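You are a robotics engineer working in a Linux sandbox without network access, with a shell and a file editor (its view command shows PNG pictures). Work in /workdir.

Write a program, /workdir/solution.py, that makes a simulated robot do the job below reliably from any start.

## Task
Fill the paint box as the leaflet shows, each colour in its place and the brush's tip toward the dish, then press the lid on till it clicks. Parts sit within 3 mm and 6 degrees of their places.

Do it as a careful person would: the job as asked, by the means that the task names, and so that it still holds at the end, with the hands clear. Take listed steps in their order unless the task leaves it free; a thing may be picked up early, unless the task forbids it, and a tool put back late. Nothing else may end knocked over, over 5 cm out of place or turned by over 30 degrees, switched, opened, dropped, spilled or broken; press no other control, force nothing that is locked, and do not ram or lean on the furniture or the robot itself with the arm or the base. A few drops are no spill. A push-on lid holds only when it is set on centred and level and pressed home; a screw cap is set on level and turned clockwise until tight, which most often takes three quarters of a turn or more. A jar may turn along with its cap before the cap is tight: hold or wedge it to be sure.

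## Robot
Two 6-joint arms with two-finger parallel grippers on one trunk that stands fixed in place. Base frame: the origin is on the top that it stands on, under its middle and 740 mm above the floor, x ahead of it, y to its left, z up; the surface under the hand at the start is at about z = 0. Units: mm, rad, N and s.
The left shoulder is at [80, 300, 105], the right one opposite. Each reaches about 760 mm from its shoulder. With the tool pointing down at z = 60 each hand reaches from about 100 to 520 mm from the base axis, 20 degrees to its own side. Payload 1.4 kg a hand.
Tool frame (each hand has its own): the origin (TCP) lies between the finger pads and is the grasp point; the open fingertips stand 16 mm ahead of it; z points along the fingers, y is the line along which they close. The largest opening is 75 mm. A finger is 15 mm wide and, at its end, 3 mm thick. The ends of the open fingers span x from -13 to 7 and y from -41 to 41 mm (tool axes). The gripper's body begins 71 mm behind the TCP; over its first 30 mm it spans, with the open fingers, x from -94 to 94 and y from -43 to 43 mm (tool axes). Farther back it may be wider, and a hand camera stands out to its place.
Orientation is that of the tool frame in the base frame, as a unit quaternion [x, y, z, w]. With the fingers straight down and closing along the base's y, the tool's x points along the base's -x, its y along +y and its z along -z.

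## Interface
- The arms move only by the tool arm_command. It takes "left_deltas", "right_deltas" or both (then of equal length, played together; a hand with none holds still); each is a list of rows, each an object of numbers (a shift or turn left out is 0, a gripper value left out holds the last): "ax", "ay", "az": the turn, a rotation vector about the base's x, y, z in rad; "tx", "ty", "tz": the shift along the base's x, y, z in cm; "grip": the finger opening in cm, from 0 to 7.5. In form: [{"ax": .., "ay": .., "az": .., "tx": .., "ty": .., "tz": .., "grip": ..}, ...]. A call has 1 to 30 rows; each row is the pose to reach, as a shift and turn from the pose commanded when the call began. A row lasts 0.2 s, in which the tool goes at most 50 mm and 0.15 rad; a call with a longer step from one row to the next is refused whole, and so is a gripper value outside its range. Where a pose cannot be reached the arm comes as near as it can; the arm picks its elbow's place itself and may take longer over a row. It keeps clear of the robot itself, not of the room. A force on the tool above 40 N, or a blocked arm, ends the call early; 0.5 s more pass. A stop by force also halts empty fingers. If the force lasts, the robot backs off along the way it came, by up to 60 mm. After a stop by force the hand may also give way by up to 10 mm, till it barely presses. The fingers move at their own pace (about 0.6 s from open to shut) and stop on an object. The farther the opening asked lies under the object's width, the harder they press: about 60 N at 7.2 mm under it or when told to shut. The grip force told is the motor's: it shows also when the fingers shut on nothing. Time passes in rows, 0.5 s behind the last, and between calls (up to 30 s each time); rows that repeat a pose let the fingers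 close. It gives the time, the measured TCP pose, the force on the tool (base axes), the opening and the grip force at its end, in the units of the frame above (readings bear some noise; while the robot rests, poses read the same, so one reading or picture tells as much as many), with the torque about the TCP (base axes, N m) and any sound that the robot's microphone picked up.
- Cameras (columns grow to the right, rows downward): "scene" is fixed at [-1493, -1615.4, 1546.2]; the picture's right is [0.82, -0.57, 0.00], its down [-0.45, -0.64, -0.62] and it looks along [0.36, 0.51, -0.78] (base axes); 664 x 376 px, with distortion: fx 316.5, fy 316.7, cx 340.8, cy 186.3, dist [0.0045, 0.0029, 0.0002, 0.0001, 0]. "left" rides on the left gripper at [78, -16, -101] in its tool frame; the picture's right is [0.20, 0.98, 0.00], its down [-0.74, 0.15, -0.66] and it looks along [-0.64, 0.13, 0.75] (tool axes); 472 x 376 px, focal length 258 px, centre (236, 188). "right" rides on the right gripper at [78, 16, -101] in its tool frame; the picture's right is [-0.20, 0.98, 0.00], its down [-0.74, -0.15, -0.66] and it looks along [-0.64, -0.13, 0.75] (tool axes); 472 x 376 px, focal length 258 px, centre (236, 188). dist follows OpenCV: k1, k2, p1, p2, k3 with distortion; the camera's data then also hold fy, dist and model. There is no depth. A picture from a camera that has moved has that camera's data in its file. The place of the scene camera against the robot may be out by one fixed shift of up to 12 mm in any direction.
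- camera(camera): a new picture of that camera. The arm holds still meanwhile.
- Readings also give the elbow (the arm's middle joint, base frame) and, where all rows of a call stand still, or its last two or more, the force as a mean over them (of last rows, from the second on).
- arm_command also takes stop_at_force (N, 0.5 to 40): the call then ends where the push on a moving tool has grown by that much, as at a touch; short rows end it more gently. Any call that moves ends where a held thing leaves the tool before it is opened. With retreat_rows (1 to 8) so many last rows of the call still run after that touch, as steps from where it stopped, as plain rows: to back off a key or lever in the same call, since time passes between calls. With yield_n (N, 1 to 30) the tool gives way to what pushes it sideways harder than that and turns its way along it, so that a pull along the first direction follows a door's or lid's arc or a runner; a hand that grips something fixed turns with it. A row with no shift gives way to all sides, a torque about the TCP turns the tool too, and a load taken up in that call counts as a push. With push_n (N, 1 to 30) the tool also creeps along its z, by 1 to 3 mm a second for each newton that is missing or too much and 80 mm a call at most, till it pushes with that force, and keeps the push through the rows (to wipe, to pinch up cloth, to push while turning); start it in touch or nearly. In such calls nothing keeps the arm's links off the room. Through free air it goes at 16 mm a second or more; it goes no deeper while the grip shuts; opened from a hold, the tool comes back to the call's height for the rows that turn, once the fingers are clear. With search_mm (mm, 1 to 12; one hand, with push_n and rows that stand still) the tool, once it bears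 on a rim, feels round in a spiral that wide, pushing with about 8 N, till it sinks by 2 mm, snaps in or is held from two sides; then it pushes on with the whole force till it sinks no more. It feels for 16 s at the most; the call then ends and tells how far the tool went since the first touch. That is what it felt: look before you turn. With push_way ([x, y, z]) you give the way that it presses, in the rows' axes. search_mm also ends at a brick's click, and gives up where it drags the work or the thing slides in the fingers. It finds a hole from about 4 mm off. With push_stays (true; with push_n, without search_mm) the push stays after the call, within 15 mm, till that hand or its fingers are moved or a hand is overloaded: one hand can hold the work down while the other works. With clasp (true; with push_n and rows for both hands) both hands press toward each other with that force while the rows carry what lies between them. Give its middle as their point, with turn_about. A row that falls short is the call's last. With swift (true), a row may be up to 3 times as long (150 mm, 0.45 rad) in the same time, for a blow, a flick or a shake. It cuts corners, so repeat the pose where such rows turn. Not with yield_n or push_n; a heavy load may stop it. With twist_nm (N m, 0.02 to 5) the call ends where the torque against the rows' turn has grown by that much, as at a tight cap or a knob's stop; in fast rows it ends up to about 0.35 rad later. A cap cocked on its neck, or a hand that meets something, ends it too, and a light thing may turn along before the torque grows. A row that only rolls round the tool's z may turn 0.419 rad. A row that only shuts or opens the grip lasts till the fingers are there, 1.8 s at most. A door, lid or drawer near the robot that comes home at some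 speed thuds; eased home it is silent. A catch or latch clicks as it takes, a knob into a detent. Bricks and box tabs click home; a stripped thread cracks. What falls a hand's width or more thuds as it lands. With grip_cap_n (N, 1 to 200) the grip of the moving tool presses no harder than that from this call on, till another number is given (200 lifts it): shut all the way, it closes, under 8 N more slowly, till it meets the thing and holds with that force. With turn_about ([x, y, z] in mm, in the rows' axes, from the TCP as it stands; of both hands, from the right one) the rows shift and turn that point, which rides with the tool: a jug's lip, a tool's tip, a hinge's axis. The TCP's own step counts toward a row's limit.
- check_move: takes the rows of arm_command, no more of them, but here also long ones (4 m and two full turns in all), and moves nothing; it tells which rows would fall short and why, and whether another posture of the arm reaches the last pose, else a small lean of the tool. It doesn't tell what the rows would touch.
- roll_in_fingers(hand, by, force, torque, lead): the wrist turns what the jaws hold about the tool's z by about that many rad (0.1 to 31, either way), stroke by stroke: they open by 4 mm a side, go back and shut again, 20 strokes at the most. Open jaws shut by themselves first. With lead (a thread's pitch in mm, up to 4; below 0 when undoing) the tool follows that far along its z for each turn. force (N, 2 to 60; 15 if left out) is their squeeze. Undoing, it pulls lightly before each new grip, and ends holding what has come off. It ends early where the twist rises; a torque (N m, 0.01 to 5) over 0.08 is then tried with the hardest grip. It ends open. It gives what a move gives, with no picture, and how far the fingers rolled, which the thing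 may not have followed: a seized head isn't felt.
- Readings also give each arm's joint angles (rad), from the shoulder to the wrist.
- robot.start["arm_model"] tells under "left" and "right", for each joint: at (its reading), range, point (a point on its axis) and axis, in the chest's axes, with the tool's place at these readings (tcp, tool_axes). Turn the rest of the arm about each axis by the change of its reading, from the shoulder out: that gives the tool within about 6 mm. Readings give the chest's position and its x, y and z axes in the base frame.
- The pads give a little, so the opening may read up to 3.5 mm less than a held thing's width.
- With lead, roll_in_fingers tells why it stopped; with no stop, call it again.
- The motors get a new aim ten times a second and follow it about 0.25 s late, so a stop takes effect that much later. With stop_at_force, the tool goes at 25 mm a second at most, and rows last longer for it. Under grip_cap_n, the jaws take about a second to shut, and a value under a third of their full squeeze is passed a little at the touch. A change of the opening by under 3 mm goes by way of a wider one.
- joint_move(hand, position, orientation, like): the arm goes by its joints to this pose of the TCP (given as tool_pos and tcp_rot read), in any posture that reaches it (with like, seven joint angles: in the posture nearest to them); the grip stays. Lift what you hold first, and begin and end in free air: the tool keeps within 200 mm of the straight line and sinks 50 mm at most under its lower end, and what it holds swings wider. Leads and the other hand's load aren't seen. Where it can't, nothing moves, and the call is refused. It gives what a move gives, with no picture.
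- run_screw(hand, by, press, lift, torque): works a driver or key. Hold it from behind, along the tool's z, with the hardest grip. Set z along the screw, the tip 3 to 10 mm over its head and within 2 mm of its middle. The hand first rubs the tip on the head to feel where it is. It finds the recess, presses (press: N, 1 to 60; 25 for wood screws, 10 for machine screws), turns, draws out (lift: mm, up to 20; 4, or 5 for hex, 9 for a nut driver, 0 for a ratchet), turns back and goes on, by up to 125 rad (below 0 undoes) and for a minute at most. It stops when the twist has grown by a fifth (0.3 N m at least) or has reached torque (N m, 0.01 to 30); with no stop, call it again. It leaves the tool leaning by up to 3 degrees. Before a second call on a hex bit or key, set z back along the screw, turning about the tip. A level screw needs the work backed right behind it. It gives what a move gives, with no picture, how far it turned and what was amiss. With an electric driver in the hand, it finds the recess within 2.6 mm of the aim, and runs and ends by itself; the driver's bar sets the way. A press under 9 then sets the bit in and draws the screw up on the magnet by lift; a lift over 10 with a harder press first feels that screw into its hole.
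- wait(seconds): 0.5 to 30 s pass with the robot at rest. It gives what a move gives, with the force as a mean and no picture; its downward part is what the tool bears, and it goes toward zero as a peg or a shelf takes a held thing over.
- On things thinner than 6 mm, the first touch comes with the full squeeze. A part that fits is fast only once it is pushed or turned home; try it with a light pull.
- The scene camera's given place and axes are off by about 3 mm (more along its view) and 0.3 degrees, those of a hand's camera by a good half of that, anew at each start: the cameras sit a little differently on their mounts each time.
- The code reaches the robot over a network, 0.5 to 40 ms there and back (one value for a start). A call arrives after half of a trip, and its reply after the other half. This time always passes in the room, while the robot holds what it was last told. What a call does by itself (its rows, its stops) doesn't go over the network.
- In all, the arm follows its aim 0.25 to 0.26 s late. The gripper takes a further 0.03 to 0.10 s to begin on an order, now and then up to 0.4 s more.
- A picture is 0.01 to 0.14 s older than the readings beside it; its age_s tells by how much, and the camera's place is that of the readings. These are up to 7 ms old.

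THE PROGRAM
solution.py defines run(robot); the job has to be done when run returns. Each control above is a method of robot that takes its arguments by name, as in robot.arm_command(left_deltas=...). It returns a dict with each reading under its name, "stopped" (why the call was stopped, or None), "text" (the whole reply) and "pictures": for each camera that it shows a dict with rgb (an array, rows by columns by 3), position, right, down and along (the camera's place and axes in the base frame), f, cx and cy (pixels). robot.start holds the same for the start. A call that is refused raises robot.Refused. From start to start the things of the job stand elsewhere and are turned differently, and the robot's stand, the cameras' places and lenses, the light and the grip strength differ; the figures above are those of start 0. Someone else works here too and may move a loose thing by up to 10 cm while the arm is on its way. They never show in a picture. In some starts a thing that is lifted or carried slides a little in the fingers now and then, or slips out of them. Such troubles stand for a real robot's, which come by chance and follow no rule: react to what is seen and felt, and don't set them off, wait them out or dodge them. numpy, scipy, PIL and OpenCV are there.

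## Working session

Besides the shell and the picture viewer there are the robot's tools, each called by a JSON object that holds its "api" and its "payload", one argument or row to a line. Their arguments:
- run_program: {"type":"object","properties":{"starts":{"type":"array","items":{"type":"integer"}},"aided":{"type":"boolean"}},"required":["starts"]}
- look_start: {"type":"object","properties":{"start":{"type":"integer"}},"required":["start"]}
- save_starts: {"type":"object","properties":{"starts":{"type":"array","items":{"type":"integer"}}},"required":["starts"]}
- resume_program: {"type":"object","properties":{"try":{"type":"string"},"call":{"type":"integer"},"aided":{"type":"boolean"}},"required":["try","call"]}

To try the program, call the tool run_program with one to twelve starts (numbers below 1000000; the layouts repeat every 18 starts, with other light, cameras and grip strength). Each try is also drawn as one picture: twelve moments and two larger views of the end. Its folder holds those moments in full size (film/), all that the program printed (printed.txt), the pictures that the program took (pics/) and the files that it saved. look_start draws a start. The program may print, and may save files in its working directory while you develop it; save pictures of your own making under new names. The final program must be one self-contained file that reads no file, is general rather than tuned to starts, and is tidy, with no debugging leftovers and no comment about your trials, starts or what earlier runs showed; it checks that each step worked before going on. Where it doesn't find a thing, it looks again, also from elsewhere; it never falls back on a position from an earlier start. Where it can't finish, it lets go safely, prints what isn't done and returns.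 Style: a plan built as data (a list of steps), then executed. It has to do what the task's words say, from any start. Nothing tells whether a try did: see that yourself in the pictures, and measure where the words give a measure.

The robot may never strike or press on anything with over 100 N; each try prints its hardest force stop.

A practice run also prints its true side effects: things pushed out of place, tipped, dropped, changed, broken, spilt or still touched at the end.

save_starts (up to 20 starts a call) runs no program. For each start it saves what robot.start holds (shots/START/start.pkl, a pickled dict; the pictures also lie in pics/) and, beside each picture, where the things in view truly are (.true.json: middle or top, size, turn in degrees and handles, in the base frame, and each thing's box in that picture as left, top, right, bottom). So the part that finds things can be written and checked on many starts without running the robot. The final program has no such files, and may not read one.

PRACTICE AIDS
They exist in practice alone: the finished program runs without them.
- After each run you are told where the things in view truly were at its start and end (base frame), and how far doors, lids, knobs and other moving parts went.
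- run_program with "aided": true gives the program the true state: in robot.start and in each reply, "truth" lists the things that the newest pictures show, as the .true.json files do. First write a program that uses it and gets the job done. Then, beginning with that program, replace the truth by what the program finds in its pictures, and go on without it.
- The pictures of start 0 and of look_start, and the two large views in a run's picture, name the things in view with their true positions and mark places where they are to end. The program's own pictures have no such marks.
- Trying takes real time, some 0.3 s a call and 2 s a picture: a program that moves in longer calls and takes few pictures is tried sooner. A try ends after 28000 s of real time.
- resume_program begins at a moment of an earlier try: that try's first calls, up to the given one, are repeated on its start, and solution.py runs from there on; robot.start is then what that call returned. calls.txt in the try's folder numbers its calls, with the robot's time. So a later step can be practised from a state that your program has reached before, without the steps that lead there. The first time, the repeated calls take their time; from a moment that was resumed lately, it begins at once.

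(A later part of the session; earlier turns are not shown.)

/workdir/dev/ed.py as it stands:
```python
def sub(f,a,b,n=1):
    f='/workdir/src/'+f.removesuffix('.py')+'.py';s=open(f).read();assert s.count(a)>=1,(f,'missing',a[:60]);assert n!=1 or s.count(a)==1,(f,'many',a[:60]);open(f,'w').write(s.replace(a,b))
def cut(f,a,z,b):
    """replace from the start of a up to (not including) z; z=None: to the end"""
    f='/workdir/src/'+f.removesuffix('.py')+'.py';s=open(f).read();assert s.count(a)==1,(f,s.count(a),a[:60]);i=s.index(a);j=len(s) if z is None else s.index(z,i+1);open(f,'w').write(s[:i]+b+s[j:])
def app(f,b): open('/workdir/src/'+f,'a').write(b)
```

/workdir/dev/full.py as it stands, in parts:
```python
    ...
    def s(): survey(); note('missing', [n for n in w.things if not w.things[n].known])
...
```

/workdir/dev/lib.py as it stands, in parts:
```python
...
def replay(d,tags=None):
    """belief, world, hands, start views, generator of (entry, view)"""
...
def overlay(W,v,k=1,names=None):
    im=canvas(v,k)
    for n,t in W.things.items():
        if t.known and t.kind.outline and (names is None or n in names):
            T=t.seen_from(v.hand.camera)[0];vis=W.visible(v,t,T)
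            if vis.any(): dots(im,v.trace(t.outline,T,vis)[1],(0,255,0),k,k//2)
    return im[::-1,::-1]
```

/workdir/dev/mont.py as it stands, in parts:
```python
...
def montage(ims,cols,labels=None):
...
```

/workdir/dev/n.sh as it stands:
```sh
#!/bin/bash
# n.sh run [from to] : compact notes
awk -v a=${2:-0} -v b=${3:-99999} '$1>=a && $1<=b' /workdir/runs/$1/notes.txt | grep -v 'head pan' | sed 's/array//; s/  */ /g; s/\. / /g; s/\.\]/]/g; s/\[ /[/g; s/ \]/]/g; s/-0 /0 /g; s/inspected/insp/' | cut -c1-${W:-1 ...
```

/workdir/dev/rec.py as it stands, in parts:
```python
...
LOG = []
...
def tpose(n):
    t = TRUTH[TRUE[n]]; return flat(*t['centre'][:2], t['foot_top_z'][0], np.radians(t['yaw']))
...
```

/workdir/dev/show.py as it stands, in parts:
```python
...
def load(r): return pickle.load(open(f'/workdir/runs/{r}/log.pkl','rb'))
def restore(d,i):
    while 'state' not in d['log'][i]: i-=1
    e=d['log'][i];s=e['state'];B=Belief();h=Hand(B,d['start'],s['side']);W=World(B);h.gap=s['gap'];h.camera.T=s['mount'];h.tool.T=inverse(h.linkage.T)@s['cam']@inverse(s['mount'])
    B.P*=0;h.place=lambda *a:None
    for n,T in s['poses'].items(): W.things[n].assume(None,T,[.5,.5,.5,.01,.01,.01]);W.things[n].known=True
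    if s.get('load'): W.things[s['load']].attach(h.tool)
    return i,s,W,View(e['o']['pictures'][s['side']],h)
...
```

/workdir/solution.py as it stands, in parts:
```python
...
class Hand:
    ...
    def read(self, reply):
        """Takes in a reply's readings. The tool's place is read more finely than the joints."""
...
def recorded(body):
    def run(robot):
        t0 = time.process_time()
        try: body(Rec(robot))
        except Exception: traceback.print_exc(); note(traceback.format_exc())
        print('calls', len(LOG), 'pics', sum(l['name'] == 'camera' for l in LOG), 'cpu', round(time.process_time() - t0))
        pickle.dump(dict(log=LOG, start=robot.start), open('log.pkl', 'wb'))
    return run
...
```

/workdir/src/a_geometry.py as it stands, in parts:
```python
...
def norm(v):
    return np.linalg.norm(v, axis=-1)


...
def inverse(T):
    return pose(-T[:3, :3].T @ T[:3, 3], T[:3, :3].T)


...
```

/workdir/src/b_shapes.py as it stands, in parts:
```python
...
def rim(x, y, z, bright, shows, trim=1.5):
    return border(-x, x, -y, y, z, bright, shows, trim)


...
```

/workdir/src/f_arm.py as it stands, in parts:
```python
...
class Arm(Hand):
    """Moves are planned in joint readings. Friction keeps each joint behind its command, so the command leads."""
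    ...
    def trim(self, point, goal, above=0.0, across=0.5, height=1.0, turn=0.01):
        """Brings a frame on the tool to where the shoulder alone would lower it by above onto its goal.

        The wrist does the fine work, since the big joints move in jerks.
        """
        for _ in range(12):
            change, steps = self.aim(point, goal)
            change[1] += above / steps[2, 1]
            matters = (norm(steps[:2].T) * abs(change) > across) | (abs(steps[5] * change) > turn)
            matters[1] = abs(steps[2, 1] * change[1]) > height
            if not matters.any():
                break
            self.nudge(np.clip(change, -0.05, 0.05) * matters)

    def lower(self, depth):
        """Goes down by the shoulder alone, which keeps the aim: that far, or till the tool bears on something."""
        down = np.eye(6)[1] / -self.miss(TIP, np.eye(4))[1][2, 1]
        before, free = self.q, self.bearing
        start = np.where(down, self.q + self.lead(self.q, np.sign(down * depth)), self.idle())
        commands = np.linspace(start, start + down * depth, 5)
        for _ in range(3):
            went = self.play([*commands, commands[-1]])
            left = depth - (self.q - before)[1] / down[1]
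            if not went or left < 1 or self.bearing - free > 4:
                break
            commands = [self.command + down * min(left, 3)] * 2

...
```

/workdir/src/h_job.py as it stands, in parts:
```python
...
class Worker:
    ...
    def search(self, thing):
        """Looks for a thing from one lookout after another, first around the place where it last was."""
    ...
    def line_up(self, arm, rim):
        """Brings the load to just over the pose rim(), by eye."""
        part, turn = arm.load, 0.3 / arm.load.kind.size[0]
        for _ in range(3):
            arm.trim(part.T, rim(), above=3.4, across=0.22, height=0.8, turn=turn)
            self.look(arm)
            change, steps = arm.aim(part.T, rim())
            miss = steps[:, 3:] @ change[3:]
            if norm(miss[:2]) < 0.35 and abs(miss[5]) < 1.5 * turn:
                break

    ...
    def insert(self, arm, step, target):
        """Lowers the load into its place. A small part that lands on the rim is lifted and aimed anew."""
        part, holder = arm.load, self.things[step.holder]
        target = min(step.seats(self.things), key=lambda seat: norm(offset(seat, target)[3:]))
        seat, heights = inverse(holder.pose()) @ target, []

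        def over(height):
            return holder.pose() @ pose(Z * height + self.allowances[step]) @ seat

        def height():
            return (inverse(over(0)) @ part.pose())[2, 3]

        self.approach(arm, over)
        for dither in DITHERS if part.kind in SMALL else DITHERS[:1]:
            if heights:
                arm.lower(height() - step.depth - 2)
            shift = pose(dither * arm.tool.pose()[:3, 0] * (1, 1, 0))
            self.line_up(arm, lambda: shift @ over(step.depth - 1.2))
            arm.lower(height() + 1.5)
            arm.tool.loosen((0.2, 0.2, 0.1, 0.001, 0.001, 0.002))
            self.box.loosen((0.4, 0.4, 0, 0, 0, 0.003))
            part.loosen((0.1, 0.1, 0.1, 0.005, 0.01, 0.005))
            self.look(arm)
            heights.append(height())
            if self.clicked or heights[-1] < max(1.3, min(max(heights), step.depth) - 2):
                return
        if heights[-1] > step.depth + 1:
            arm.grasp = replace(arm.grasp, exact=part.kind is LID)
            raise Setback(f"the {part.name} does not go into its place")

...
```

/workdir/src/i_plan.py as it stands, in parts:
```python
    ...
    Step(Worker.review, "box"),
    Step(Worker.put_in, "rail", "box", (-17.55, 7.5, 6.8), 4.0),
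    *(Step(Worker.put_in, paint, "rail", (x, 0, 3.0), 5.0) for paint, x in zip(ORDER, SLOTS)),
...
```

{"api": "run_program", "payload": {
  "starts": [45,49,63,65,66,68,70,61],
  "aided": true
}}

```text
start 45: the program ran to its end; ended at 215 s after 166 calls; force stops 0; side effects: none; picture: runs/027_start45/film.png
truly, at the start (base frame, mm): paint box middle [204.0, 119.0, 5.0], turned -35.0 degrees; pan rail middle [386.0, 180.0, 4.0], turned -86.0 degrees; blue paint pan middle [479.0, 468.0, 6.0], turned 8.0 degrees; brown paint pan middle [481.0, -152.0, 6.0], turned 32.0 degrees; paint brush middle [416.0, 373.0, 13.0], turned -104.0 degrees; paint box lid middle [467.0, 148.0, 10.0], turned -93.0 degrees; grey paint pan middle [326.0, 340.0, 10.0], turned -83.0 degrees; brush rest middle [422.0, 394.0, 6.0], turned -104.0 degrees; paint pan tray middle [299.0, 390.0, 6.0], turned -90.0 degrees; paint pan tray middle [341.0, -118.0, 6.0], turned -86.0 degrees; paint box leaflet middle [634.0, 176.0, 133.0], turned -91.0 degrees
truly, at the end (base frame, mm): paint box middle [204.0, 118.0, 5.0], turned -35.0 degrees; pan rail middle [193.0, 134.0, 10.0], turned -35.0 degrees; purple paint pan middle [326.0, -68.0, 10.0], turned -116.0 degrees; green paint pan middle [349.0, 75.0, 6.0], turned 111.0 degrees; paint box lid middle [467.0, 148.0, 10.0], turned -93.0 degrees; paint pan tray middle [299.0, 390.0, 6.0], turned -90.0 degrees; paint pan tray middle [341.0, -118.0, 6.0], turned -86.0 degrees
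The paint box is filled and its lid has clicked shut.
calls 166 pics 41 cpu 28

start 49: the program ran to its end; ended at 161 s after 118 calls; force stops 0; side effects: none; picture: runs/027_start49/film.png
truly, at the start (base frame, mm): paint box middle [254.0, 160.0, 5.0], turned -75.0 degrees; pan rail middle [379.0, 160.0, 4.0], turned -90.0 degrees; red paint pan middle [381.0, 429.0, 6.0], turned 39.0 degrees; blue paint pan middle [376.0, 389.0, 6.0], turned -179.0 degrees; black paint pan middle [479.0, 365.0, 6.0], turned -56.0 degrees; mixing dish middle [556.0, -85.0, 6.0], turned 85.0 degrees; paint brush middle [427.0, 382.0, 13.0], turned -98.0 degrees; paint box lid middle [459.0, 145.0, 10.0], turned -90.0 degrees; grey paint pan middle [326.0, 340.0, 10.0], turned -83.0 degrees; brush rest middle [430.0, 404.0, 6.0], turned -98.0 degrees; paint pan tray middle [299.0, 390.0, 6.0], turned -90.0 degrees; paint box leaflet middle [607.0, 188.0, 133.0], turned -89.0 degrees; paint pan tray middle [338.0, -104.0, 6.0], turned -107.0 degrees
truly, at the end (base frame, mm): paint box middle [254.0, 160.0, 5.0], turned -75.0 degrees; pan rail middle [257.0, 179.0, 10.0], turned -75.0 degrees; red paint pan middle [381.0, 429.0, 6.0], turned 39.0 degrees; pink paint pan middle [339.0, 55.0, 6.0], turned -148.0 degrees; green paint pan middle [405.0, 105.0, 6.0], turned 139.0 degrees; mixing dish middle [556.0, -85.0, 6.0], turned 85.0 degrees; paint box lid middle [459.0, 145.0, 10.0], turned -90.0 degrees; paint pan tray middle [299.0, 390.0, 6.0], turned -90.0 degrees; grey paint pan middle [326.0, 340.0, 10.0], turned -83.0 degrees; paint pan tray middle [338.0, -104.0, 6.0], turned -107.0 degrees
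The paint box is filled and its lid has clicked shut.
calls 118 pics 31 cpu 27

start 63: the program ran to its end; ended at 241 s after 183 calls; force stops 0; side effects: none; picture: runs/027_start63/film.png
truly, at the start (base frame, mm): paint box middle [204.0, 119.0, 5.0], turned -35.0 degrees; pan rail middle [386.0, 180.0, 4.0], turned -86.0 degrees; blue paint pan middle [479.0, 468.0, 6.0], turned 8.0 degrees; brown paint pan middle [481.0, -152.0, 6.0], turned 32.0 degrees; paint brush middle [416.0, 373.0, 13.0], turned -104.0 degrees; paint box lid middle [467.0, 148.0, 10.0], turned -93.0 degrees; grey paint pan middle [326.0, 340.0, 10.0], turned -83.0 degrees; brush rest middle [422.0, 394.0, 6.0], turned -104.0 degrees; paint pan tray middle [299.0, 390.0, 6.0], turned -90.0 degrees; paint pan tray middle [341.0, -118.0, 6.0], turned -86.0 degrees; paint box leaflet middle [634.0, 176.0, 133.0], turned -91.0 degrees
truly, at the end (base frame, mm): paint box middle [205.0, 117.0, 5.0], turned -35.0 degrees; pan rail middle [195.0, 133.0, 10.0], turned -35.0 degrees; purple paint pan middle [326.0, -68.0, 10.0], turned -116.0 degrees; green paint pan middle [349.0, 75.0, 6.0], turned 111.0 degrees; paint box lid middle [467.0, 148.0, 10.0], turned -93.0 degrees; paint pan tray middle [299.0, 390.0, 6.0], turned -90.0 degrees; paint pan tray middle [341.0, -118.0, 6.0], turned -86.0 degrees
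The paint box is filled and its lid has clicked shut.
calls 183 pics 41 cpu 29

start 65: the program ran to its end; ended at 163 s after 118 calls; force stops 0; side effects: none; picture: runs/027_start65/film.png
truly, at the start (base frame, mm): paint box middle [200.0, 37.0, 5.0], turned 161.0 degrees; pan rail middle [373.0, 119.0, 4.0], turned -93.0 degrees; yellow paint pan middle [493.0, 257.0, 6.0], turned 128.0 degrees; orange paint pan middle [429.0, -171.0, 6.0], turned -101.0 degrees; red paint pan middle [386.0, 377.0, 6.0], turned 99.0 degrees; pink paint pan middle [485.0, -141.0, 6.0], turned -76.0 degrees; black paint pan middle [505.0, 184.0, 6.0], turned 95.0 degrees; paint brush middle [447.0, 316.0, 13.0], turned -83.0 degrees; paint box lid middle [443.0, 98.0, 10.0], turned -88.0 degrees; brush rest middle [444.0, 338.0, 6.0], turned -83.0 degrees; paint pan tray middle [299.0, -150.0, 6.0], turned -90.0 degrees; paint pan tray middle [222.0, 371.0, 6.0], turned -64.0 degrees; paint box leaflet middle [650.0, 112.0, 133.0], turned -91.0 degrees
truly, at the end (base frame, mm): paint box middle [200.0, 37.0, 5.0], turned 161.0 degrees; pan rail middle [214.0, 25.0, 10.0], turned -19.0 degrees; orange paint pan middle [429.0, -171.0, 6.0], turned -101.0 degrees; purple paint pan middle [167.0, -104.0, 6.0], turned -158.0 degrees; brown paint pan middle [425.0, -69.0, 6.0], turned -128.0 degrees; mixing dish middle [378.0, -21.0, 6.0], turned 8.0 degrees; paint box lid middle [443.0, 98.0, 10.0], turned -88.0 degrees; paint pan tray middle [222.0, 371.0, 6.0], turned -64.0 degrees; paint pan tray middle [299.0, -150.0, 6.0], turned -90.0 degrees
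The paint box is filled and its lid has clicked shut.
calls 118 pics 30 cpu 27

start 66: the program ran to its end; ended at 153 s after 111 calls; force stops 0; side effects: none; picture: runs/027_start66/film.png
truly, at the start (base frame, mm): paint box middle [244.0, 245.0, 5.0], turned -90.0 degrees; pan rail middle [348.0, 259.0, 4.0], turned -98.0 degrees; black paint pan middle [333.0, 440.0, 6.0], turned 105.0 degrees; paint brush middle [435.0, 451.0, 13.0], turned -83.0 degrees; paint box lid middle [425.0, 216.0, 10.0], turned -90.0 degrees; paint box leaflet middle [589.0, 237.0, 133.0], turned -90.0 degrees; brush rest middle [433.0, 473.0, 6.0], turned -83.0 degrees; paint pan tray middle [249.0, 490.0, 6.0], turned -90.0 degrees; paint pan tray middle [249.0, 0.0, 6.0], turned -90.0 degrees
truly, at the end (base frame, mm): paint box middle [244.0, 245.0, 5.0], turned -90.0 degrees; pan rail middle [251.0, 263.0, 10.0], turned 90.0 degrees; yellow paint pan middle [277.0, 387.0, 6.0], turned 94.0 degrees; orange paint pan middle [447.0, 50.0, 6.0], turned 90.0 degrees; red paint pan middle [183.0, 345.0, 6.0], turned -37.0 degrees; black paint pan middle [333.0, 440.0, 6.0], turned 105.0 degrees; paint brush middle [435.0, 451.0, 13.0], turned -83.0 degrees; paint box lid middle [425.0, 216.0, 10.0], turned -90.0 degrees; grey paint pan middle [276.0, 440.0, 10.0], turned -83.0 degrees; paint pan tray middle [249.0, 490.0, 6.0], turned -90.0 degrees; brush rest middle [433.0, 473.0, 6.0], turned -83.0 degrees; paint pan tray middle [249.0, 0.0, 6.0], turned -90.0 degrees; paint box leaflet middle [589.0, 237.0, 133.0], turned -90.0 degrees
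The paint box is filled and its lid has clicked shut.
calls 111 pics 29 cpu 24

start 68: the program ran to its end; ended at 246 s after 189 calls; force stops 0; side effects: none; picture: runs/027_start68/film.png
truly, at the start (base frame, mm): paint box middle [290.0, 30.0, 5.0], turned -89.0 degrees; pan rail middle [376.0, 41.0, 4.0], turned -93.0 degrees; yellow paint pan middle [478.0, 202.0, 6.0], turned 164.0 degrees; orange paint pan middle [362.0, -230.0, 6.0], turned -141.0 degrees; green paint pan middle [396.0, -146.0, 6.0], turned -66.0 degrees; brown paint pan middle [342.0, -364.0, 6.0], turned -95.0 degrees; black paint pan middle [362.0, 214.0, 6.0], turned 162.0 degrees; mixing dish middle [457.0, -174.0, 6.0], turned -147.0 degrees; paint brush middle [443.0, 306.0, 13.0], turned -87.0 degrees; paint box lid middle [456.0, 43.0, 10.0], turned -87.0 degrees; brush rest middle [442.0, 328.0, 6.0], turned -87.0 degrees; paint pan tray middle [284.0, 288.0, 6.0], turned -62.0 degrees; paint pan tray middle [277.0, -223.0, 6.0], turned -83.0 degrees; paint box leaflet middle [618.0, 59.0, 133.0], turned -87.0 degrees
truly, at the end (base frame, mm): paint box middle [290.0, 30.0, 5.0], turned -89.0 degrees; pan rail middle [298.0, 47.0, 10.0], turned -89.0 degrees; yellow paint pan middle [478.0, 202.0, 6.0], turned 164.0 degrees; pink paint pan middle [351.0, -84.0, 6.0], turned 116.0 degrees; purple paint pan middle [222.0, 64.0, 6.0], turned 159.0 degrees; green paint pan middle [396.0, -146.0, 6.0], turned -66.0 degrees; brown paint pan middle [342.0, -364.0, 6.0], turned -95.0 degrees; black paint pan middle [362.0, 214.0, 6.0], turned 162.0 degrees; mixing dish middle [457.0, -174.0, 6.0], turned -147.0 degrees; paint brush middle [443.0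, 306.0, 13.0], turned -87.0 degrees; paint box lid middle [456.0, 43.0, 10.0], turned -87.0 degrees; paint pan tray middle [284.0, 288.0, 6.0], turned -62.0 degrees; grey paint pan middle [331.0, 257.0, 10.0], turned -55.0 degrees; paint pan tray middle [277.0, -223.0, 6.0], turned -83.0 degrees; brush rest middle [442.0, 328.0, 6.0], turned -87.0 degrees
The paint box is filled and its lid has clicked shut.
calls 189 pics 41 cpu 32

start 70: the program ran to its end; ended at 172 s after 121 calls; force stops 0; side effects: none; picture: runs/027_start70/film.png
truly, at the start (base frame, mm): paint box middle [307.0, 52.0, 5.0], turned -87.0 degrees; pan rail middle [379.0, 60.0, 4.0], turned -90.0 degrees; orange paint pan middle [493.0, -185.0, 6.0], turned -21.0 degrees; purple paint pan middle [443.0, -118.0, 6.0], turned -63.0 degrees; blue paint pan middle [420.0, 410.0, 6.0], turned -71.0 degrees; green paint pan middle [432.0, -199.0, 6.0], turned 36.0 degrees; black paint pan middle [386.0, 228.0, 6.0], turned -154.0 degrees; paint brush middle [457.0, 259.0, 13.0], turned -122.0 degrees; paint box lid middle [436.0, 50.0, 10.0], turned -90.0 degrees; brush rest middle [468.0, 278.0, 6.0], turned -122.0 degrees; paint pan tray middle [299.0, 290.0, 6.0], turned -90.0 degrees; paint pan tray middle [299.0, -200.0, 6.0], turned -90.0 degrees; paint box leaflet middle [637.0, 25.0, 133.0], turned -90.0 degrees
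truly, at the end (base frame, mm): paint box middle [307.0, 52.0, 5.0], turned -87.0 degrees; pan rail middle [314.0, 70.0, 10.0], turned -87.0 degrees; purple paint pan middle [443.0, -118.0, 6.0], turned -63.0 degrees; brown paint pan middle [320.0, -254.0, 10.0], turned -153.0 degrees; black paint pan middle [386.0, 228.0, 6.0], turned -154.0 degrees; paint brush middle [457.0, 259.0, 13.0], turned -122.0 degrees; paint box lid middle [492.0, 30.0, 10.0], turned -100.0 degrees; paint pan tray middle [299.0, 290.0, 6.0], turned -90.0 degrees; grey paint pan middle [326.0, 240.0, 10.0], turned -83.0 degrees; paint pan tray middle [299.0, -200.0, 6.0], turned -90.0 degrees; brush rest middle [468.0, 278.0, 6.0], turned -122.0 degrees
The paint box is filled and its lid has clicked shut.
calls 121 pics 29 cpu 29

start 61: the program ran to its end; ended at 172 s after 125 calls; force stops 0; side effects: none; picture: runs/027_start61/film.png
truly, at the start (base frame, mm): paint box middle [192.0, 187.0, 5.0], turned -177.0 degrees; pan rail middle [396.0, 153.0, 4.0], turned -94.0 degrees; yellow paint pan middle [345.0, 235.0, 6.0], turned 179.0 degrees; blue paint pan middle [325.0, 418.0, 6.0], turned -2.0 degrees; teal paint pan middle [589.0, 383.0, 6.0], turned -135.0 degrees; green paint pan middle [462.0, -100.0, 6.0], turned -53.0 degrees; mixing dish middle [425.0, -195.0, 6.0], turned -177.0 degrees; paint brush middle [422.0, 407.0, 13.0], turned -89.0 degrees; paint box lid middle [461.0, 119.0, 10.0], turned -91.0 degrees; brush rest middle [421.0, 429.0, 6.0], turned -89.0 degrees; paint pan tray middle [244.0, 413.0, 6.0], turned -82.0 degrees; paint pan tray middle [299.0, -100.0, 6.0], turned -90.0 degrees; paint box leaflet middle [622.0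, 111.0, 133.0], turned -85.0 degrees
truly, at the end (base frame, mm): paint box middle [193.0, 187.0, 5.0], turned -177.0 degrees; pan rail middle [211.0, 181.0, 10.0], turned 3.0 degrees; yellow paint pan middle [345.0, 235.0, 6.0], turned 179.0 degrees; brown paint pan middle [398.0, 27.0, 6.0], turned -139.0 degrees; paint box lid middle [461.0, 119.0, 10.0], turned -91.0 degrees; paint pan tray middle [244.0, 413.0, 6.0], turned -82.0 degrees; paint pan tray middle [299.0, -100.0, 6.0], turned -90.0 degrees
The paint box is filled and its lid has clicked shut.
calls 125 pics 30 cpu 27
```

```bash
cd /workdir && for r in runs/027*; do echo $r; W=110 dev/n.sh $(basename $r) 66 400 | grep -v -E "REVIEWED"; done
```

```text
runs/027_start45
runs/027_start49
runs/027_start61
runs/027_start63
runs/027_start65
runs/027_start66
runs/027_start68
runs/027_start70
```

```bash
cd /workdir && ls -la runs/027_start45; cat runs/027_start45/notes.txt | head; tail -5 solution.py; cat dev/build.py
```

```text
total 24824
drwxr-xr-x   4 agent agent     4096 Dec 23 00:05 .
drwxr-xr-x 122 agent agent     4096 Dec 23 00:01 ..
-rw-r--r--   1 agent agent     3561 Jan  1  1970 calls.txt
drwxr-xr-x   2 agent agent     4096 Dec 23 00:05 film
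-rw-r--r--   1 agent agent  1126697 Jan  1  1970 film.png
-rw-r--r--   1 agent agent 24162046 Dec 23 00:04 log.pkl
-rw-r--r--   1 agent agent        0 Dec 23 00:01 notes.txt
drwxr-xr-x   2 agent agent     4096 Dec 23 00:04 pics
-rw-r--r--   1 agent agent       79 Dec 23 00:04 printed.txt
-rw-r--r--   1 agent agent   100106 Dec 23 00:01 solution.py
def six(v): return np.r_[v[:3], np.degrees(v[3:])]


PLAN[:] = PLAN[:2]
run = recorded(run)
import glob,sys
def source():
    return '\n\n\n'.join(open(f).read().strip('\n') for f in sorted(glob.glob('/workdir/src/*.py')))+'\n'
if __name__=='__main__':
    s=source()
    for f in sys.argv[1:]: s+='\n\n'+open(f).read()
    open('/workdir/solution.py','w').write(s);compile(s,'solution.py','exec');print(s.count('\n'),'lines')
    import symtable,builtins
    top=symtable.symtable(s,'s','exec');known={x.get_name() for x in top.get_symbols() if x.is_assigned() or x.is_imported()}|set(dir(builtins))
    def walk(t):
        for x in t.get_symbols():
            if x.is_global() and x.is_referenced() and x.get_name() not in known: print('UNDEFINED',x.get_name(),t.get_name())
        for c in t.get_children(): walk(c)
    walk(top)
```

```bash
cd /workdir && printf 'PLAN[:] = PLAN[:2]\n' > dev/railonly.py; cat > /tmp/q.py <<'E'
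import sys,glob;sys.path.insert(0,'/workdir/dev')
from show import *
ims=[];lab=[]
for r in sorted(glob.glob('runs/027*')):
    d=load(r[5:]);TR={}
    for i,e in enumerate(d['log']):
        for t in e['o'].get('truth') or []: TR[t['name']]=t
        if e['who'] in('snap<look<insert','snap<look<line_up'):
            T=inverse(tpose(TR['paint box']))@tpose(TR['pan rail']);print(r[-2:],i+1,e['who'][10:],T[:2,3].round(1),TR['pan rail']['foot_top_z'],TR['pan rail']['tilt'])
            if 'line' in e['who'] and r[-2:] in('45','63','68'): ims.append(list(e['o']['pictures'].values())[0]['rgb'][:,:,::-1].copy());lab.append(f'{r[-2:]} {i+1}')
cv2.imwrite('/tmp/a.png',montage(ims[:8],4,lab[:8]))
E
python3 /tmp/q.py
```

```text
45 93 line_up [-16.    7.1] [11.0, 21.0] 1
45 100 line_up [-15.4   6.3] [11.0, 20.0] 1
45 102 insert [-14.3   8.3] [6.0, 18.0] 1
45 147 line_up [-16.8   6.6] [11.0, 20.0] 1
45 150 line_up [-16.8   6.6] [11.0, 20.0] 1
45 152 insert [-17.4   7.4] [6.0, 15.0] 0
49 98 line_up [-16.4   8.5] [11.0, 20.0] 1
49 100 line_up [-16.4   8.5] [11.0, 20.0] 1
49 102 line_up [-16.4   8.5] [11.0, 20.0] 1
49 104 insert [-17.6   7.8] [8.0, 17.0] 1
61 101 line_up [-18.6   8. ] [11.0, 21.0] 2
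61 109 line_up [-18.6   8. ] [11.0, 21.0] 2
61 111 insert [-17.7   6.9] [6.0, 16.0] 3
63 103 line_up [-16.    7.1] [12.0, 21.0] 1
63 111 line_up [-15.2   7.7] [11.0, 20.0] 1
63 113 insert [-15.2   7.7] [6.0, 19.0] 2
63 164 line_up [-16.    7.1] [10.0, 21.0] 1
63 167 line_up [-16.5   7.9] [10.0, 20.0] 1
63 169 insert [-17.4   7.4] [6.0, 15.0] 1
65 95 line_up [-18.7   8.4] [11.0, 20.0] 0
65 101 line_up [-18.7   8.4] [12.0, 20.0] 0
65 104 insert [-17.1   6.8] [6.0, 15.0] 1
66 95 line_up [-17.   9.] [12.0, 21.0] 2
66 97 insert [-18.   7.] [6.0, 16.0] 3
68 94 line_up [-17.9   8.3] [12.0, 21.0] 0
68 107 line_up [-19.8   9.3] [11.0, 19.0] 1
68 120 line_up [-19.9   8.3] [11.0, 19.0] 0
68 123 insert [-19.9   7.3] [7.0, 18.0] 1
68 168 line_up [-17.9   8.3] [12.0, 20.0] 0
68 170 line_up [-17.9   8.3] [12.0, 20.0] 0
68 173 insert [-16.9   8.3] [6.0, 15.0] 1
70 102 line_up [-18.6   8. ] [12.0, 20.0] 0
70 105 insert [-17.7   6.9] [6.0, 15.0] 1
```

View /tmp/a.png

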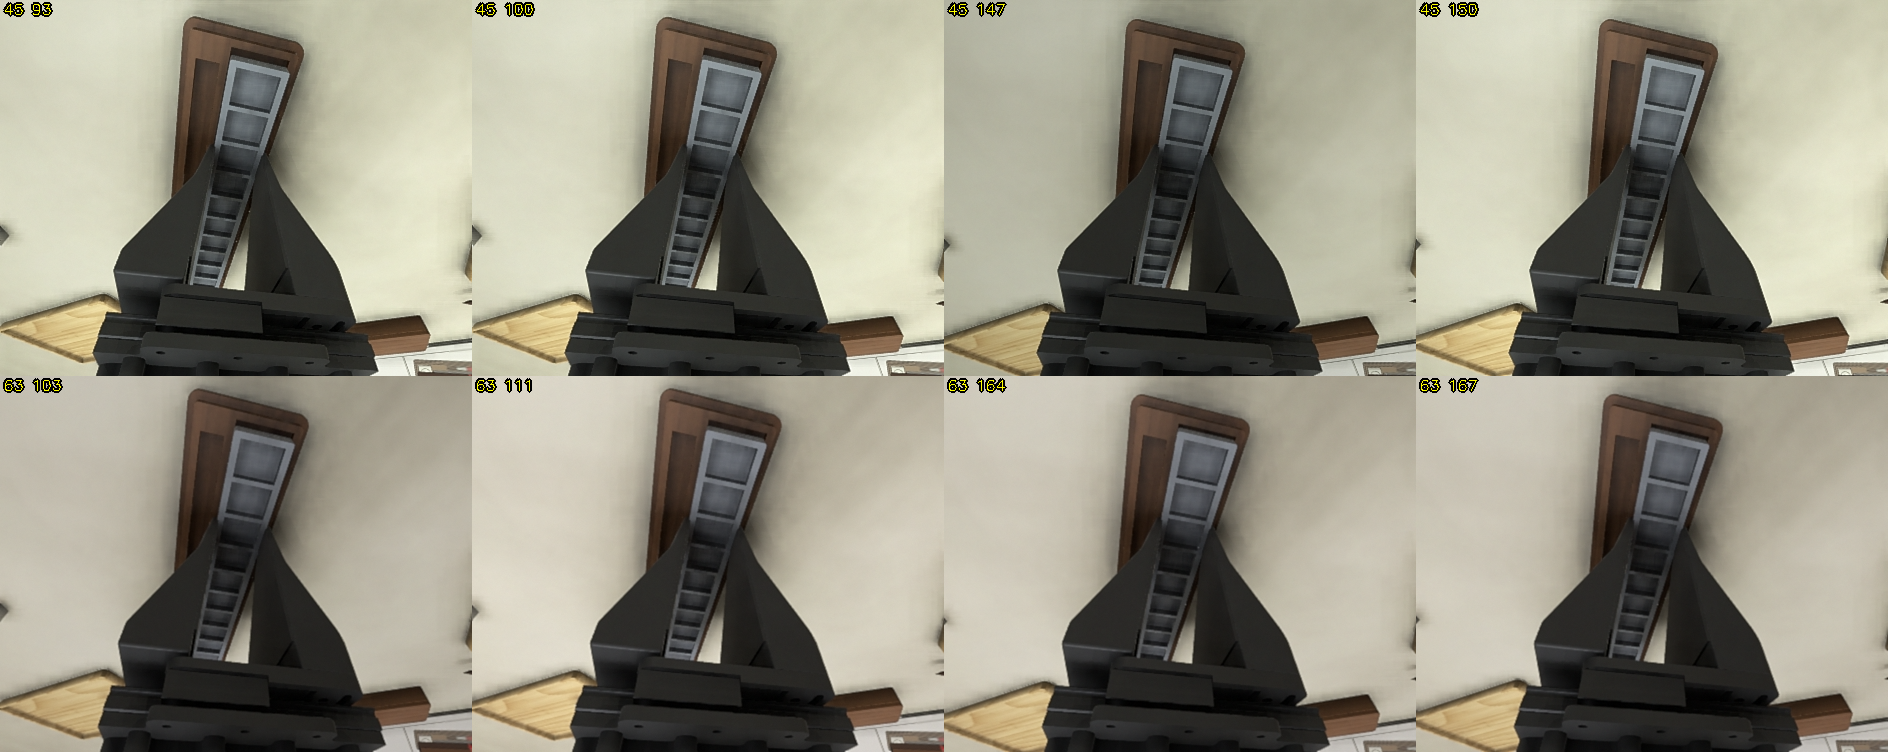

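```bash
cd /workdir && cat dev/full.py | head -3; cat dev/dry.py | head -5; cat > dev/replay.py <<'E'
# replay.py RUN [last call]: runs the run's own solution.py (with the spy) on its logged replies
import sys,os,pickle
run=sys.argv[1];os.chdir('/workdir/runs/'+run)
d=pickle.load(open('log.pkl','rb'))
src=open('solution.py').read()
if '_Worker' not in src: src=src.replace('run = recorded(run)',open('/workdir/dev/full.py').read())
class R:
    start=d['start'];it=iter(d['log'])
    class Refused(Exception): pass
    def __getattr__(s,n):
        def f(**kw):
            e=next(s.it);assert e['name']==n,(e['name'],n);return e['o']
        return f
import types
m=types.ModuleType('sol');sys.modules['sol']=m;exec(compile(src,'sol','exec'),m.__dict__);m.run(R())
E
for s in 45 63 68; do python3 dev/replay.py 027_start$s 2>&1 | tail -2; W=110 dev/n.sh 027_start$s 66 400; done
```

```text
_Worker = Worker
def Worker(robot):
    w = _Worker(robot); cur = spy(w); cur['step'] = PLAN[0]; survey = w.survey; recover = w.recover; inspect = w.inspect
# dry run with a kinematic fake robot and blind trust in the belief; random setbacks with P=...
import sys;sys.path.insert(0,'/workdir/dev')
from tplan import *
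import lib,random
P=float(os.environ.get('P',0));pic=d['start']['pictures']
The paint box is filled and its lid has clicked shut.
calls 166 pics 41 cpu 25
66 REVIEWED {}
71 pick rail left direct cost 0.1 grasp 0.0 26 42.0 [380 179 0]
100 aimed BRR [-1.6 0.4 6.3 0.1 -0.8 -0]
102 down BRR [-2.1 0.3 2.6 -0.1 -0.3 0.3] F 7.3 [-14.3 8.3 6 0 1 18]
115 insp BRR (inf, ([3.3, -0.3, 1.8, -0.3, -1.2, 0])) [-13.8 7.5 6 0 1 18]
115 SETBACK the rail does not lie flat in its place
122 pick rail left direct cost 0.5 grasp 0.0 26 42.0 [189 135 9]
150 aimed BRR [1 -0.3 6.7 -0.1 0.6 0.1]
152 down BRR [-0.6 0.1 1.5 0.3 0.5 0.1] F 5.7 [-17.4 7.4 6 0 0 15]
160 insp BRR (0.3, ([-0.4, 0.3, 0.1, -0.4, 0.1, 0.2])) [-18.2 6.8 6 0 0 14]
The paint box is filled and its lid has clicked shut.
calls 183 pics 41 cpu 26
66 REVIEWED {}
71 pick rail left direct cost 0.0 grasp 0.0 26 42.0 [380 178 0]
111 aimed BRR [-1.5 0.5 6.5 -0.5 -0.7 0.1]
113 down BRR [-1.5 0 3.3 -1 1.1 0.2] F 8.3 [-15.2 7.7 6 1 2 19]
126 insp BRR (3.9, ([1.6, 0.1, 1.8, -0.1, -1.2, 0.2])) [-15.2 7.7 6 0 1 18]
126 SETBACK the rail does not lie flat in its place
133 pick rail left direct cost 0.5 grasp 0.0 26 42.0 [189 134 9]
167 aimed BRR [1 -0.7 6.2 0.4 0.7 -0.1]
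169 down BRR [-0.5 -0.3 1.2 1 1.1 -0] F 7.3 [-17.4 7.4 6 0 1 15]
177 insp BRR (0.3, ([-0.4, 0.1, 0.1, -0.5, 0.1, 0.1])) [-17.4 7.4 6 0 0 14]
The paint box is filled and its lid has clicked shut.
calls 189 pics 41 cpu 28
66 REVIEWED {}
71 pick rail right direct cost 0.0 grasp 0.0 26 42.0 [381 41 0]
120 aimed BRR [2 -0.1 5.6 0.1 0.1 -0]
123 down BRR [1.9 0.3 1.9 0.4 -0.5 -0.1] F 3.0 [-19.9 7.3 7 0 1 18]
131 insp BRR (inf, ([-2.5, -0.4, 2 , 0.3, 1.1, -0])) [-19.9 7.3 6 0 1 18]
131 SETBACK the rail does not lie flat in its place
138 pick rail right direct cost 0.5 grasp 0.0 26 42.0 [302 50 8]
170 aimed BRR [0 0.7 6 -0.6 0 -0]
173 down BRR [0.7 -0.1 0.8 -1.1 -0.5 -0.1] F 3.0 [-16.9 8.3 6 0 1 15]
181 insp BRR (0.1, ([0.1, 0 , -0.1, 0.4, 0 , -0.1])) [-16.9 8.3 6 0 0 14]
```

```bash
cd /workdir && cat > /tmp/q.py <<'E'
import sys;sys.path.insert(0,'/workdir/dev')
from show import *
ims=[];lab=[]
for r,a,b in (('027_start45',78,103),('027_start68',78,124)):
    d=load(r);TR={}
    for i,e in enumerate(d['log'][:b]):
        for t in e['o'].get('truth') or []: TR[t['name']]=t
        if i>=a and 'state' in e:
            _,s,W,v=restore(d,i);P=s['poses'];T=inverse(tpose(TR['paint box']))@tpose(TR['pan rail'])
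            print(r,i+1,e['who'],(inverse(P['box'])@P['rail'])[:3,3].round(1),T[:3,3].round(1),'box',P['box'][:3,3].round(1),'rail in cam',(inverse(s['cam']@inverse(s['mount']))@P['rail'])[:3,3].round(1),s['seen'].get('box'))
            if s['load'] and len(ims)<(4 if '45' in r else 8): ims.append(overlay(W,v,3,None)[190*3:376*3,120*3:280*3]);lab.append(f'{r[-2:]} {i+1}')
cv2.imwrite('/tmp/a.png',montage(ims,4,lab))
E
python3 /tmp/q.py
```

```text
027_start45 79 snap<look<seize [114.5 155.2   0.5] [114.1 154.4   0. ] box [197.  120.5   0. ] rail in cam [-47.4  -0.4  19.5] True
027_start45 84 snap<confirm<approach [-21.    9.2  50.3] [-20.7   8.7  49. ] box [196.9 120.7   0. ] rail in cam [-47.2  -0.1  19. ] True
027_start45 86 snap<confirm<approach [-19.4  10.   24.9] [-19.1   9.8  24. ] box [196.9 120.7   0. ] rail in cam [-47.2  -0.1  19. ] True
027_start45 93 snap<look<line_up [-15.9   7.5  13.5] [-16.    7.1  11. ] box [196.8 120.7  -0. ] rail in cam [-47.2  -0.1  19.1] True
027_start45 100 snap<look<line_up [-16.    7.1  13.1] [-15.4   6.3  11. ] box [196.8 120.7  -0. ] rail in cam [-47.2  -0.1  19.1] True
027_start45 102 snap<look<insert [-15.4   7.2   9.4] [-14.3   8.3   6. ] box [196.6 120.8  -0.1] rail in cam [-46.9   0.1  16.9] True
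027_start68 81 snap<look<seize [-9.5 86.4  0.4] [-9.5 86.2  0. ] box [295.1  29.5  -0.1] rail in cam [-46.9   0.1  18.6] True
027_start68 86 snap<confirm<approach [-16.    3.7  44.7] [-16.9   4.3  43. ] box [295.4  29.6  -0.1] rail in cam [-47.    0.3  18.4] True
027_start68 88 snap<confirm<approach [-15.3   5.7  24.5] [-15.9   6.3  24. ] box [295.3  29.6  -0.2] rail in cam [-46.9   0.3  18.3] True
027_start68 94 snap<look<line_up [-17.7   8.2  13.1] [-17.9   8.3  12. ] box [295.3  29.6  -0.3] rail in cam [-46.8   0.3  18.1] True
027_start68 107 snap<look<line_up [-19.1   9.3  12.3] [-19.8   9.3  11. ] box [295.3  29.6  -0.3] rail in cam [-46.8   0.3  18.1] True
027_start68 120 snap<look<line_up [-19.5   7.6  12.4] [-19.9   8.3  11. ] box [295.3  29.6  -0.3] rail in cam [-46.8   0.4  18.1] True
027_start68 123 snap<look<insert [-19.5   7.2   8.7] [-19.9   7.3   7. ] box [295.1  29.4  -0.4] rail in cam [-47.1   0.3  17.9] True
```

```bash
cd /workdir && sed -i 's|^import types|if os.environ.get("PATCH"): src+="\\n"+open(os.environ["PATCH"]).read()\nimport types|' dev/replay.py && cat > /tmp/p.py <<'E'
_n=Arm.nudge
def nudge(s,c):
    q=s.q;p=s.linkage.play;_n(s,c)
    if s.load and 88<len(LOG)<121: print(len(LOG),(c*1e3).round(1)[[1,3,4,5]],((s.q-q)*1e3).round(1),((s.command-s.q)*1e3).round()[[1,3,4,5]])
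Arm.nudge=nudge
E
PATCH=/tmp/p.py python3 dev/replay.py 027_start68 | tr -s ' '
```

```text
90 [ 0. -4.9 6.4 0. ] [ 0.1 -1.3 2. -6.4 6.9 0.2] [ 9. -10. 16. 6.]
91 [16.9 -8.5 -0. 1.8] [ 1. 17.3 0.3 -11.7 0.6 2. ] [21. -8. 6. 12.]
92 [0. 2.4 1.4 0. ] [-1.2 -0.5 0.3 7.1 0.7 -0.5] [ 8. 11. 14. 7.]
93 [ 0. -5.3 -0. 0. ] [ 0. 0.7 -0.7 -4.8 -0.9 -0. ] [ 7. -14. 8. 6.]
95 [ 0. -1. -2.3 -2.8] [ 0.4 -0.2 0.5 1.2 -7.6 -5.2] [ 7. -13. -8. -13.]
96 [ 0. -2.7 5.1 0. ] [-0.3 -0.3 0.7 -1.6 10.7 0.7] [ 7. -15. 12. -7.]
97 [-0. -1.4 -5.4 0. ] [ 0.6 1. -0.7 1.2 -7.4 0. ] [ 7. -15. -12. -6.]
98 [-0. -2.2 1.9 0. ] [-0.2 -0.8 0.9 -1.3 7.7 0.1] [ 7. -17. 11. -6.]
99 [-0. -1.4 -5.5 0. ] [-0. 0.8 -0.9 -6.8 -8.9 -0.8] [ 7. -11. -11. -5.]
100 [-0. 6.1 2.8 1.9] [ 0.4 -0.4 0.6 7. 8.7 10.3] [ 7. 15. 10. 8.]
101 [-0. -1.6 -5.2 -6.8] [-1.1 0.2 1.1 -3.5 -8.4 -6.8] [ 7. -14. -12. -16.]
102 [-0. 1.4 2.1 -0. ] [ 0.2 -0.6 0.2 3.5 5.7 -2.4] [ 7. 14. 12. -5.]
103 [-0. -2.6 -3.1 0. ] [ 0.5 1.2 -0.8 -5.1 -8.4 0.8] [ 6. -15. -10. -5.]
104 [-0. 3.5 5.1 0. ] [ 0.5 -0.6 0.8 8.7 11.8 -0.3] [ 7. 12. 9. -5.]
105 [-0. -6.2 -6.1 0. ] [ 0.2 0.2 -0.7 -3.6 -9.3 0. ] [ 6. -20. -11. -5.]
106 [-0. -1.6 2.8 0. ] [ 0.1 0.3 0.6 -9. 7.1 0.2] [ 6. -8. 10. -5.]
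108 [-0. 6.5 -2.7 0. ] [-0.8 0. 0. 5. -6.8 0.1] [ 6. 18. -11. -5.]
109 [-0. 1.1 3.2 0. ] [-1.6 -0.7 0.5 5.6 4.3 -1.2] [ 7. 10. 13. -4.]
110 [-0. -5. -1.6 1.9] [ 2.1 0.3 0.2 -11.8 -4.8 8. ] [ 6. -11. -12. 8.]
111 [-2. 7.2 3.9 -4.1] [-0.8 -1.7 0.9 7.9 7.2 -9.8] [-26. 16. 12. -12.]
112 [-2.7 -1.9 -3.4 4.2] [ 0.1 0.4 -0.3 -5.3 -3.8 8.8] [-29. -13. -15. 9.]
113 [-2.4 4.1 -0. -3.1] [ -2.4 -1.3 0.3 8.5 -0.6 -10.9] [-29. 14. -6. -10.]
114 [-0. -5. -0. 6.] [ 1.5 2. -1.6 -3.8 1.2 6.5] [-12. -18. -7. 13.]
115 [-0. 0. -1.2 0. ] [ 1.4 -1.6 1.8 -3.2 -0.7 2.4] [ -9. -4. -14. 3.]
116 [-0. 2.3 0. -0. ] [-0.6 0.6 -0.4 4.2 0.5 -1.5] [-9. 16. -7. 4.]
117 [-0. -2.1 -0. 0. ] [ 0.3 -0.4 1.5 -8.6 0. 0.8] [ -9. -12. -6. 4.]
118 [-2.1 5.8 -0. -0. ] [-2. -1.2 0.5 4.7 -0.3 -2.1] [-28. 20. -6. 6.]
119 [-0. 0. -1.4 0. ] [ 0.5 1.5 -1.2 0.5 -7. 0.8] [-12. 8. -8. 5.]
The paint box is filled and its lid has clicked shut.
calls 189 pics 41 cpu 28
```

```bash
cd /workdir && cat > /tmp/e.py <<'E'
import sys;sys.path.insert(0,'/workdir/dev')
from ed import *
sub('i_plan','(-17.55, 7.5, 6.8), 4.0)','(-17.55, 7.5, 6.8), 5.2)')
sub('f_arm','''        The wrist does the fine work, since the big joints move in jerks.
        """
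        for _ in range(12):
''','''        The wrist does the fine work, since the big joints move in jerks. The longer it hunts, the less is asked of it.
        """
        for slack in np.maximum(np.arange(12) / 3, 1):
''')
sub('f_arm','''            matters = (norm(steps[:2].T) * abs(change) > across) | (abs(steps[5] * change) > turn)
            matters[1] = abs(steps[2, 1] * change[1]) > height
''','''            effects = abs(steps * change) / slack
            matters = (norm(effects[:2].T) > across) | (effects[5] > turn)
            matters[1] = effects[2, 1] > height
''')
sub('h_job','''        for _ in range(3):
            arm.trim(part.T, rim(), above=3.4''','''        for slack in (1, 1, 1.5, 2, 2):
            arm.trim(part.T, rim(), above=3.4''')
sub('h_job','''            miss = steps[:, 3:] @ change[3:]
''','''            miss = steps[:, 3:] @ change[3:] / slack
''')
E
python3 /tmp/e.py; python3 dev/build.py dev/rec.py dev/full.py; W=135 dev/n.sh 026_start47 385 500; W=135 dev/n.sh 026_start69 0 1000 | grep -B1 -A0 -E "down.*F [0-9.]+ \[\S+ \S+ (1[0-9])"
```

```text
2014 lines
387 down BR- [0.4 0.5 1.4 1.2 -0.7 0.2] F 5.1 [-45.5 7.9 9 0 2 20]
393 aimed BRP [0.6 -0.9 6.9 0.3 -0.8 0.3]
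396 down BR- [0.7 0.5 1.3 1.3 -0.9 0.3] F 4.9 [-45.5 7.9 9 0 2 20]
407 aimed BRP [-1.3 -0.9 7.9 0.2 -0.4 -0.3]
409 down BRP [-1.1 -0.4 5.6 0.6 -0.6 -0.3] F 4.7 [-47.3 7.2 13 0 1 25]
416 aimed BRP [-0.2 -0.9 7.3 0.1 -1.1 0.2]
419 down BRP [-0.4 -1.8 5.4 0.1 -1.1 0.1] F 5.3 [-46.6 5.4 13 0 1 24]
427 insp BRP (inf, ([-0.1, -2.2, 2.6, -13.6, -0.1, -2.2])) [-46.1 6.7 9 -2 16 25]
427 SETBACK the pink does not lie flat in its place
432 pick pink right RELAY cost 0.7 grasp 0.0 19 35.0 [242 18 12]
437 SETBACK the pink is not where it was
440 searching pink
447 search pink True [242 18 11] [239.0, 13.0, 17.0]
450 pick pink left RELAY cost 1.4 grasp 0.0 19 35.0 [242 18 11]
478 aside [257 104 0]
483 pick pink left direct cost 1.0 grasp 0.0 19 35.0 [257 104 0]
332 aimed BRP [1.3 1 6.6 -1.2 0.5 0.1]
334 down BRP [1.2 0.8 5.7 -1.6 0.8 0.1] F 6.7 [-44.7 7.3 13 0 3 25]
--
864 aimed B-D [-1.3 0.1 5.7 0.4 0.2 -0]
867 down B-D [-1.6 0.1 5.4 0.4 0.3 0] F 4.5 [97 -0.4 10 -1 2 24]
```

```bash
cd /workdir && cat > dev/downs.py <<'E'
import sys,re,numpy as np,collections
rows=[]
for r in sys.argv[1:]:
    part=None;k=0
    try: L=open(r+'/notes.txt').read().split('\n')
    except OSError: continue
    for l in L:
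        if ' pick ' in l: part=l.split()[2];k=0
        m=re.search(r'down (\S+) \[(.*?)\] F (\S+) \[(.*?)\]',l)
        if m:
            b=np.array(m[2].split(),float);t=np.array(m[4].split(),float);k+=1
            kind=part if part in('dish','rail','lid','brush') else 'pan'
            rows.append((kind,k,m[1][2]!='-',b[2],float(m[3]),t[2]-{'pan':9,'dish':6}.get(kind,6)))
for kind in('pan','dish'):
  for seen in (False,True):
    for t in range(-1,7):
        h=sorted(r[3] for r in rows if r[0]==kind and r[5]==t and r[2]==seen)
        if h: print(kind,'seen' if seen else 'unseen','true',t,len(h),np.percentile(h,[0,10,50,80,90,95,100]).round(1) if len(h)>8 else np.array(h))
E
python3 dev/downs.py runs/02[3456]*
```

```text
pan unseen true 0 291 [-1.7 -0.3  0.5  1.3  1.5  1.6  2.2]
pan unseen true 1 30 [-0.2 -0.   0.8  1.8  2.1  2.2  2.3]
pan unseen true 2 6 [0.2 1.  1.1 1.3 2.  2.1]
pan unseen true 3 12 [0.4 0.7 2.3 2.6 2.8 2.8 2.9]
pan unseen true 4 33 [0.1 1.7 3.6 4.1 4.5 6.2 7. ]
pan seen true 4 10 [5.4 5.5 5.6 5.9 6.1 6.1 6.1]
dish unseen true 0 36 [-0.5  0.   1.4  2.   2.4  2.7  2.8]
dish unseen true 1 1 [0.9]
dish unseen true 2 8 [0.3 1.9 2.  2.  2.2 2.4 2.4 2.7]
dish seen true 4 11 [4.2 5.3 5.4 6.4 6.5 6.6 6.7]
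```

```bash
cd /workdir && cat > /tmp/e.py <<'E'
import sys;sys.path.insert(0,'/workdir/dev')
from ed import *
sub('h_job','heights[-1] < max(1.3, min(','heights[-1] < max(1.1 + 0.45 * len(heights), min(')
E
python3 /tmp/e.py; python3 dev/build.py dev/rec.py dev/full.py; for r in runs/*; do [ -f $r/notes.txt ] && awk -v r=$(basename $r) '/ pick /{p=$3} /left the tool/{print r, $1, p, $5,$6; f=1} /search [a-z]+ (True|False)/{if(f)print "    ",$0; f=0}' $r/notes.txt; done | cut -c1-120; ls runs | wc -l; ls runs | cut -c1-3 | uniq -c | tr '\n' ' '
```

```text
2014 lines
017_start14 968 rail row 10
     975 search rail True [219. 530.   0.] [225.0, 531.0, 4.0]
025_start48 1033 lid row 11
     1044 search lid True [309. 248.   8.] [313.0, 262.0, 20.0]
025_start49 148 rail row 11
     154 search rail True [245. 183.   9.] [257.0, 177.0, 12.0]
026_start41 536 green row 11
     543 search green True [378.  36.   0.] [376.0, 26.0, 6.0]
120
      1 002       1 003       4 004       3 005       3 006       2 007      12 008       6 009       2 010       2 011       3 012       4 013       1 014       4 015       8 016       8 017       3 018       1 019       6 020       1 021       1 022       8 023      12 024       8 025       8 026       8 027 
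```

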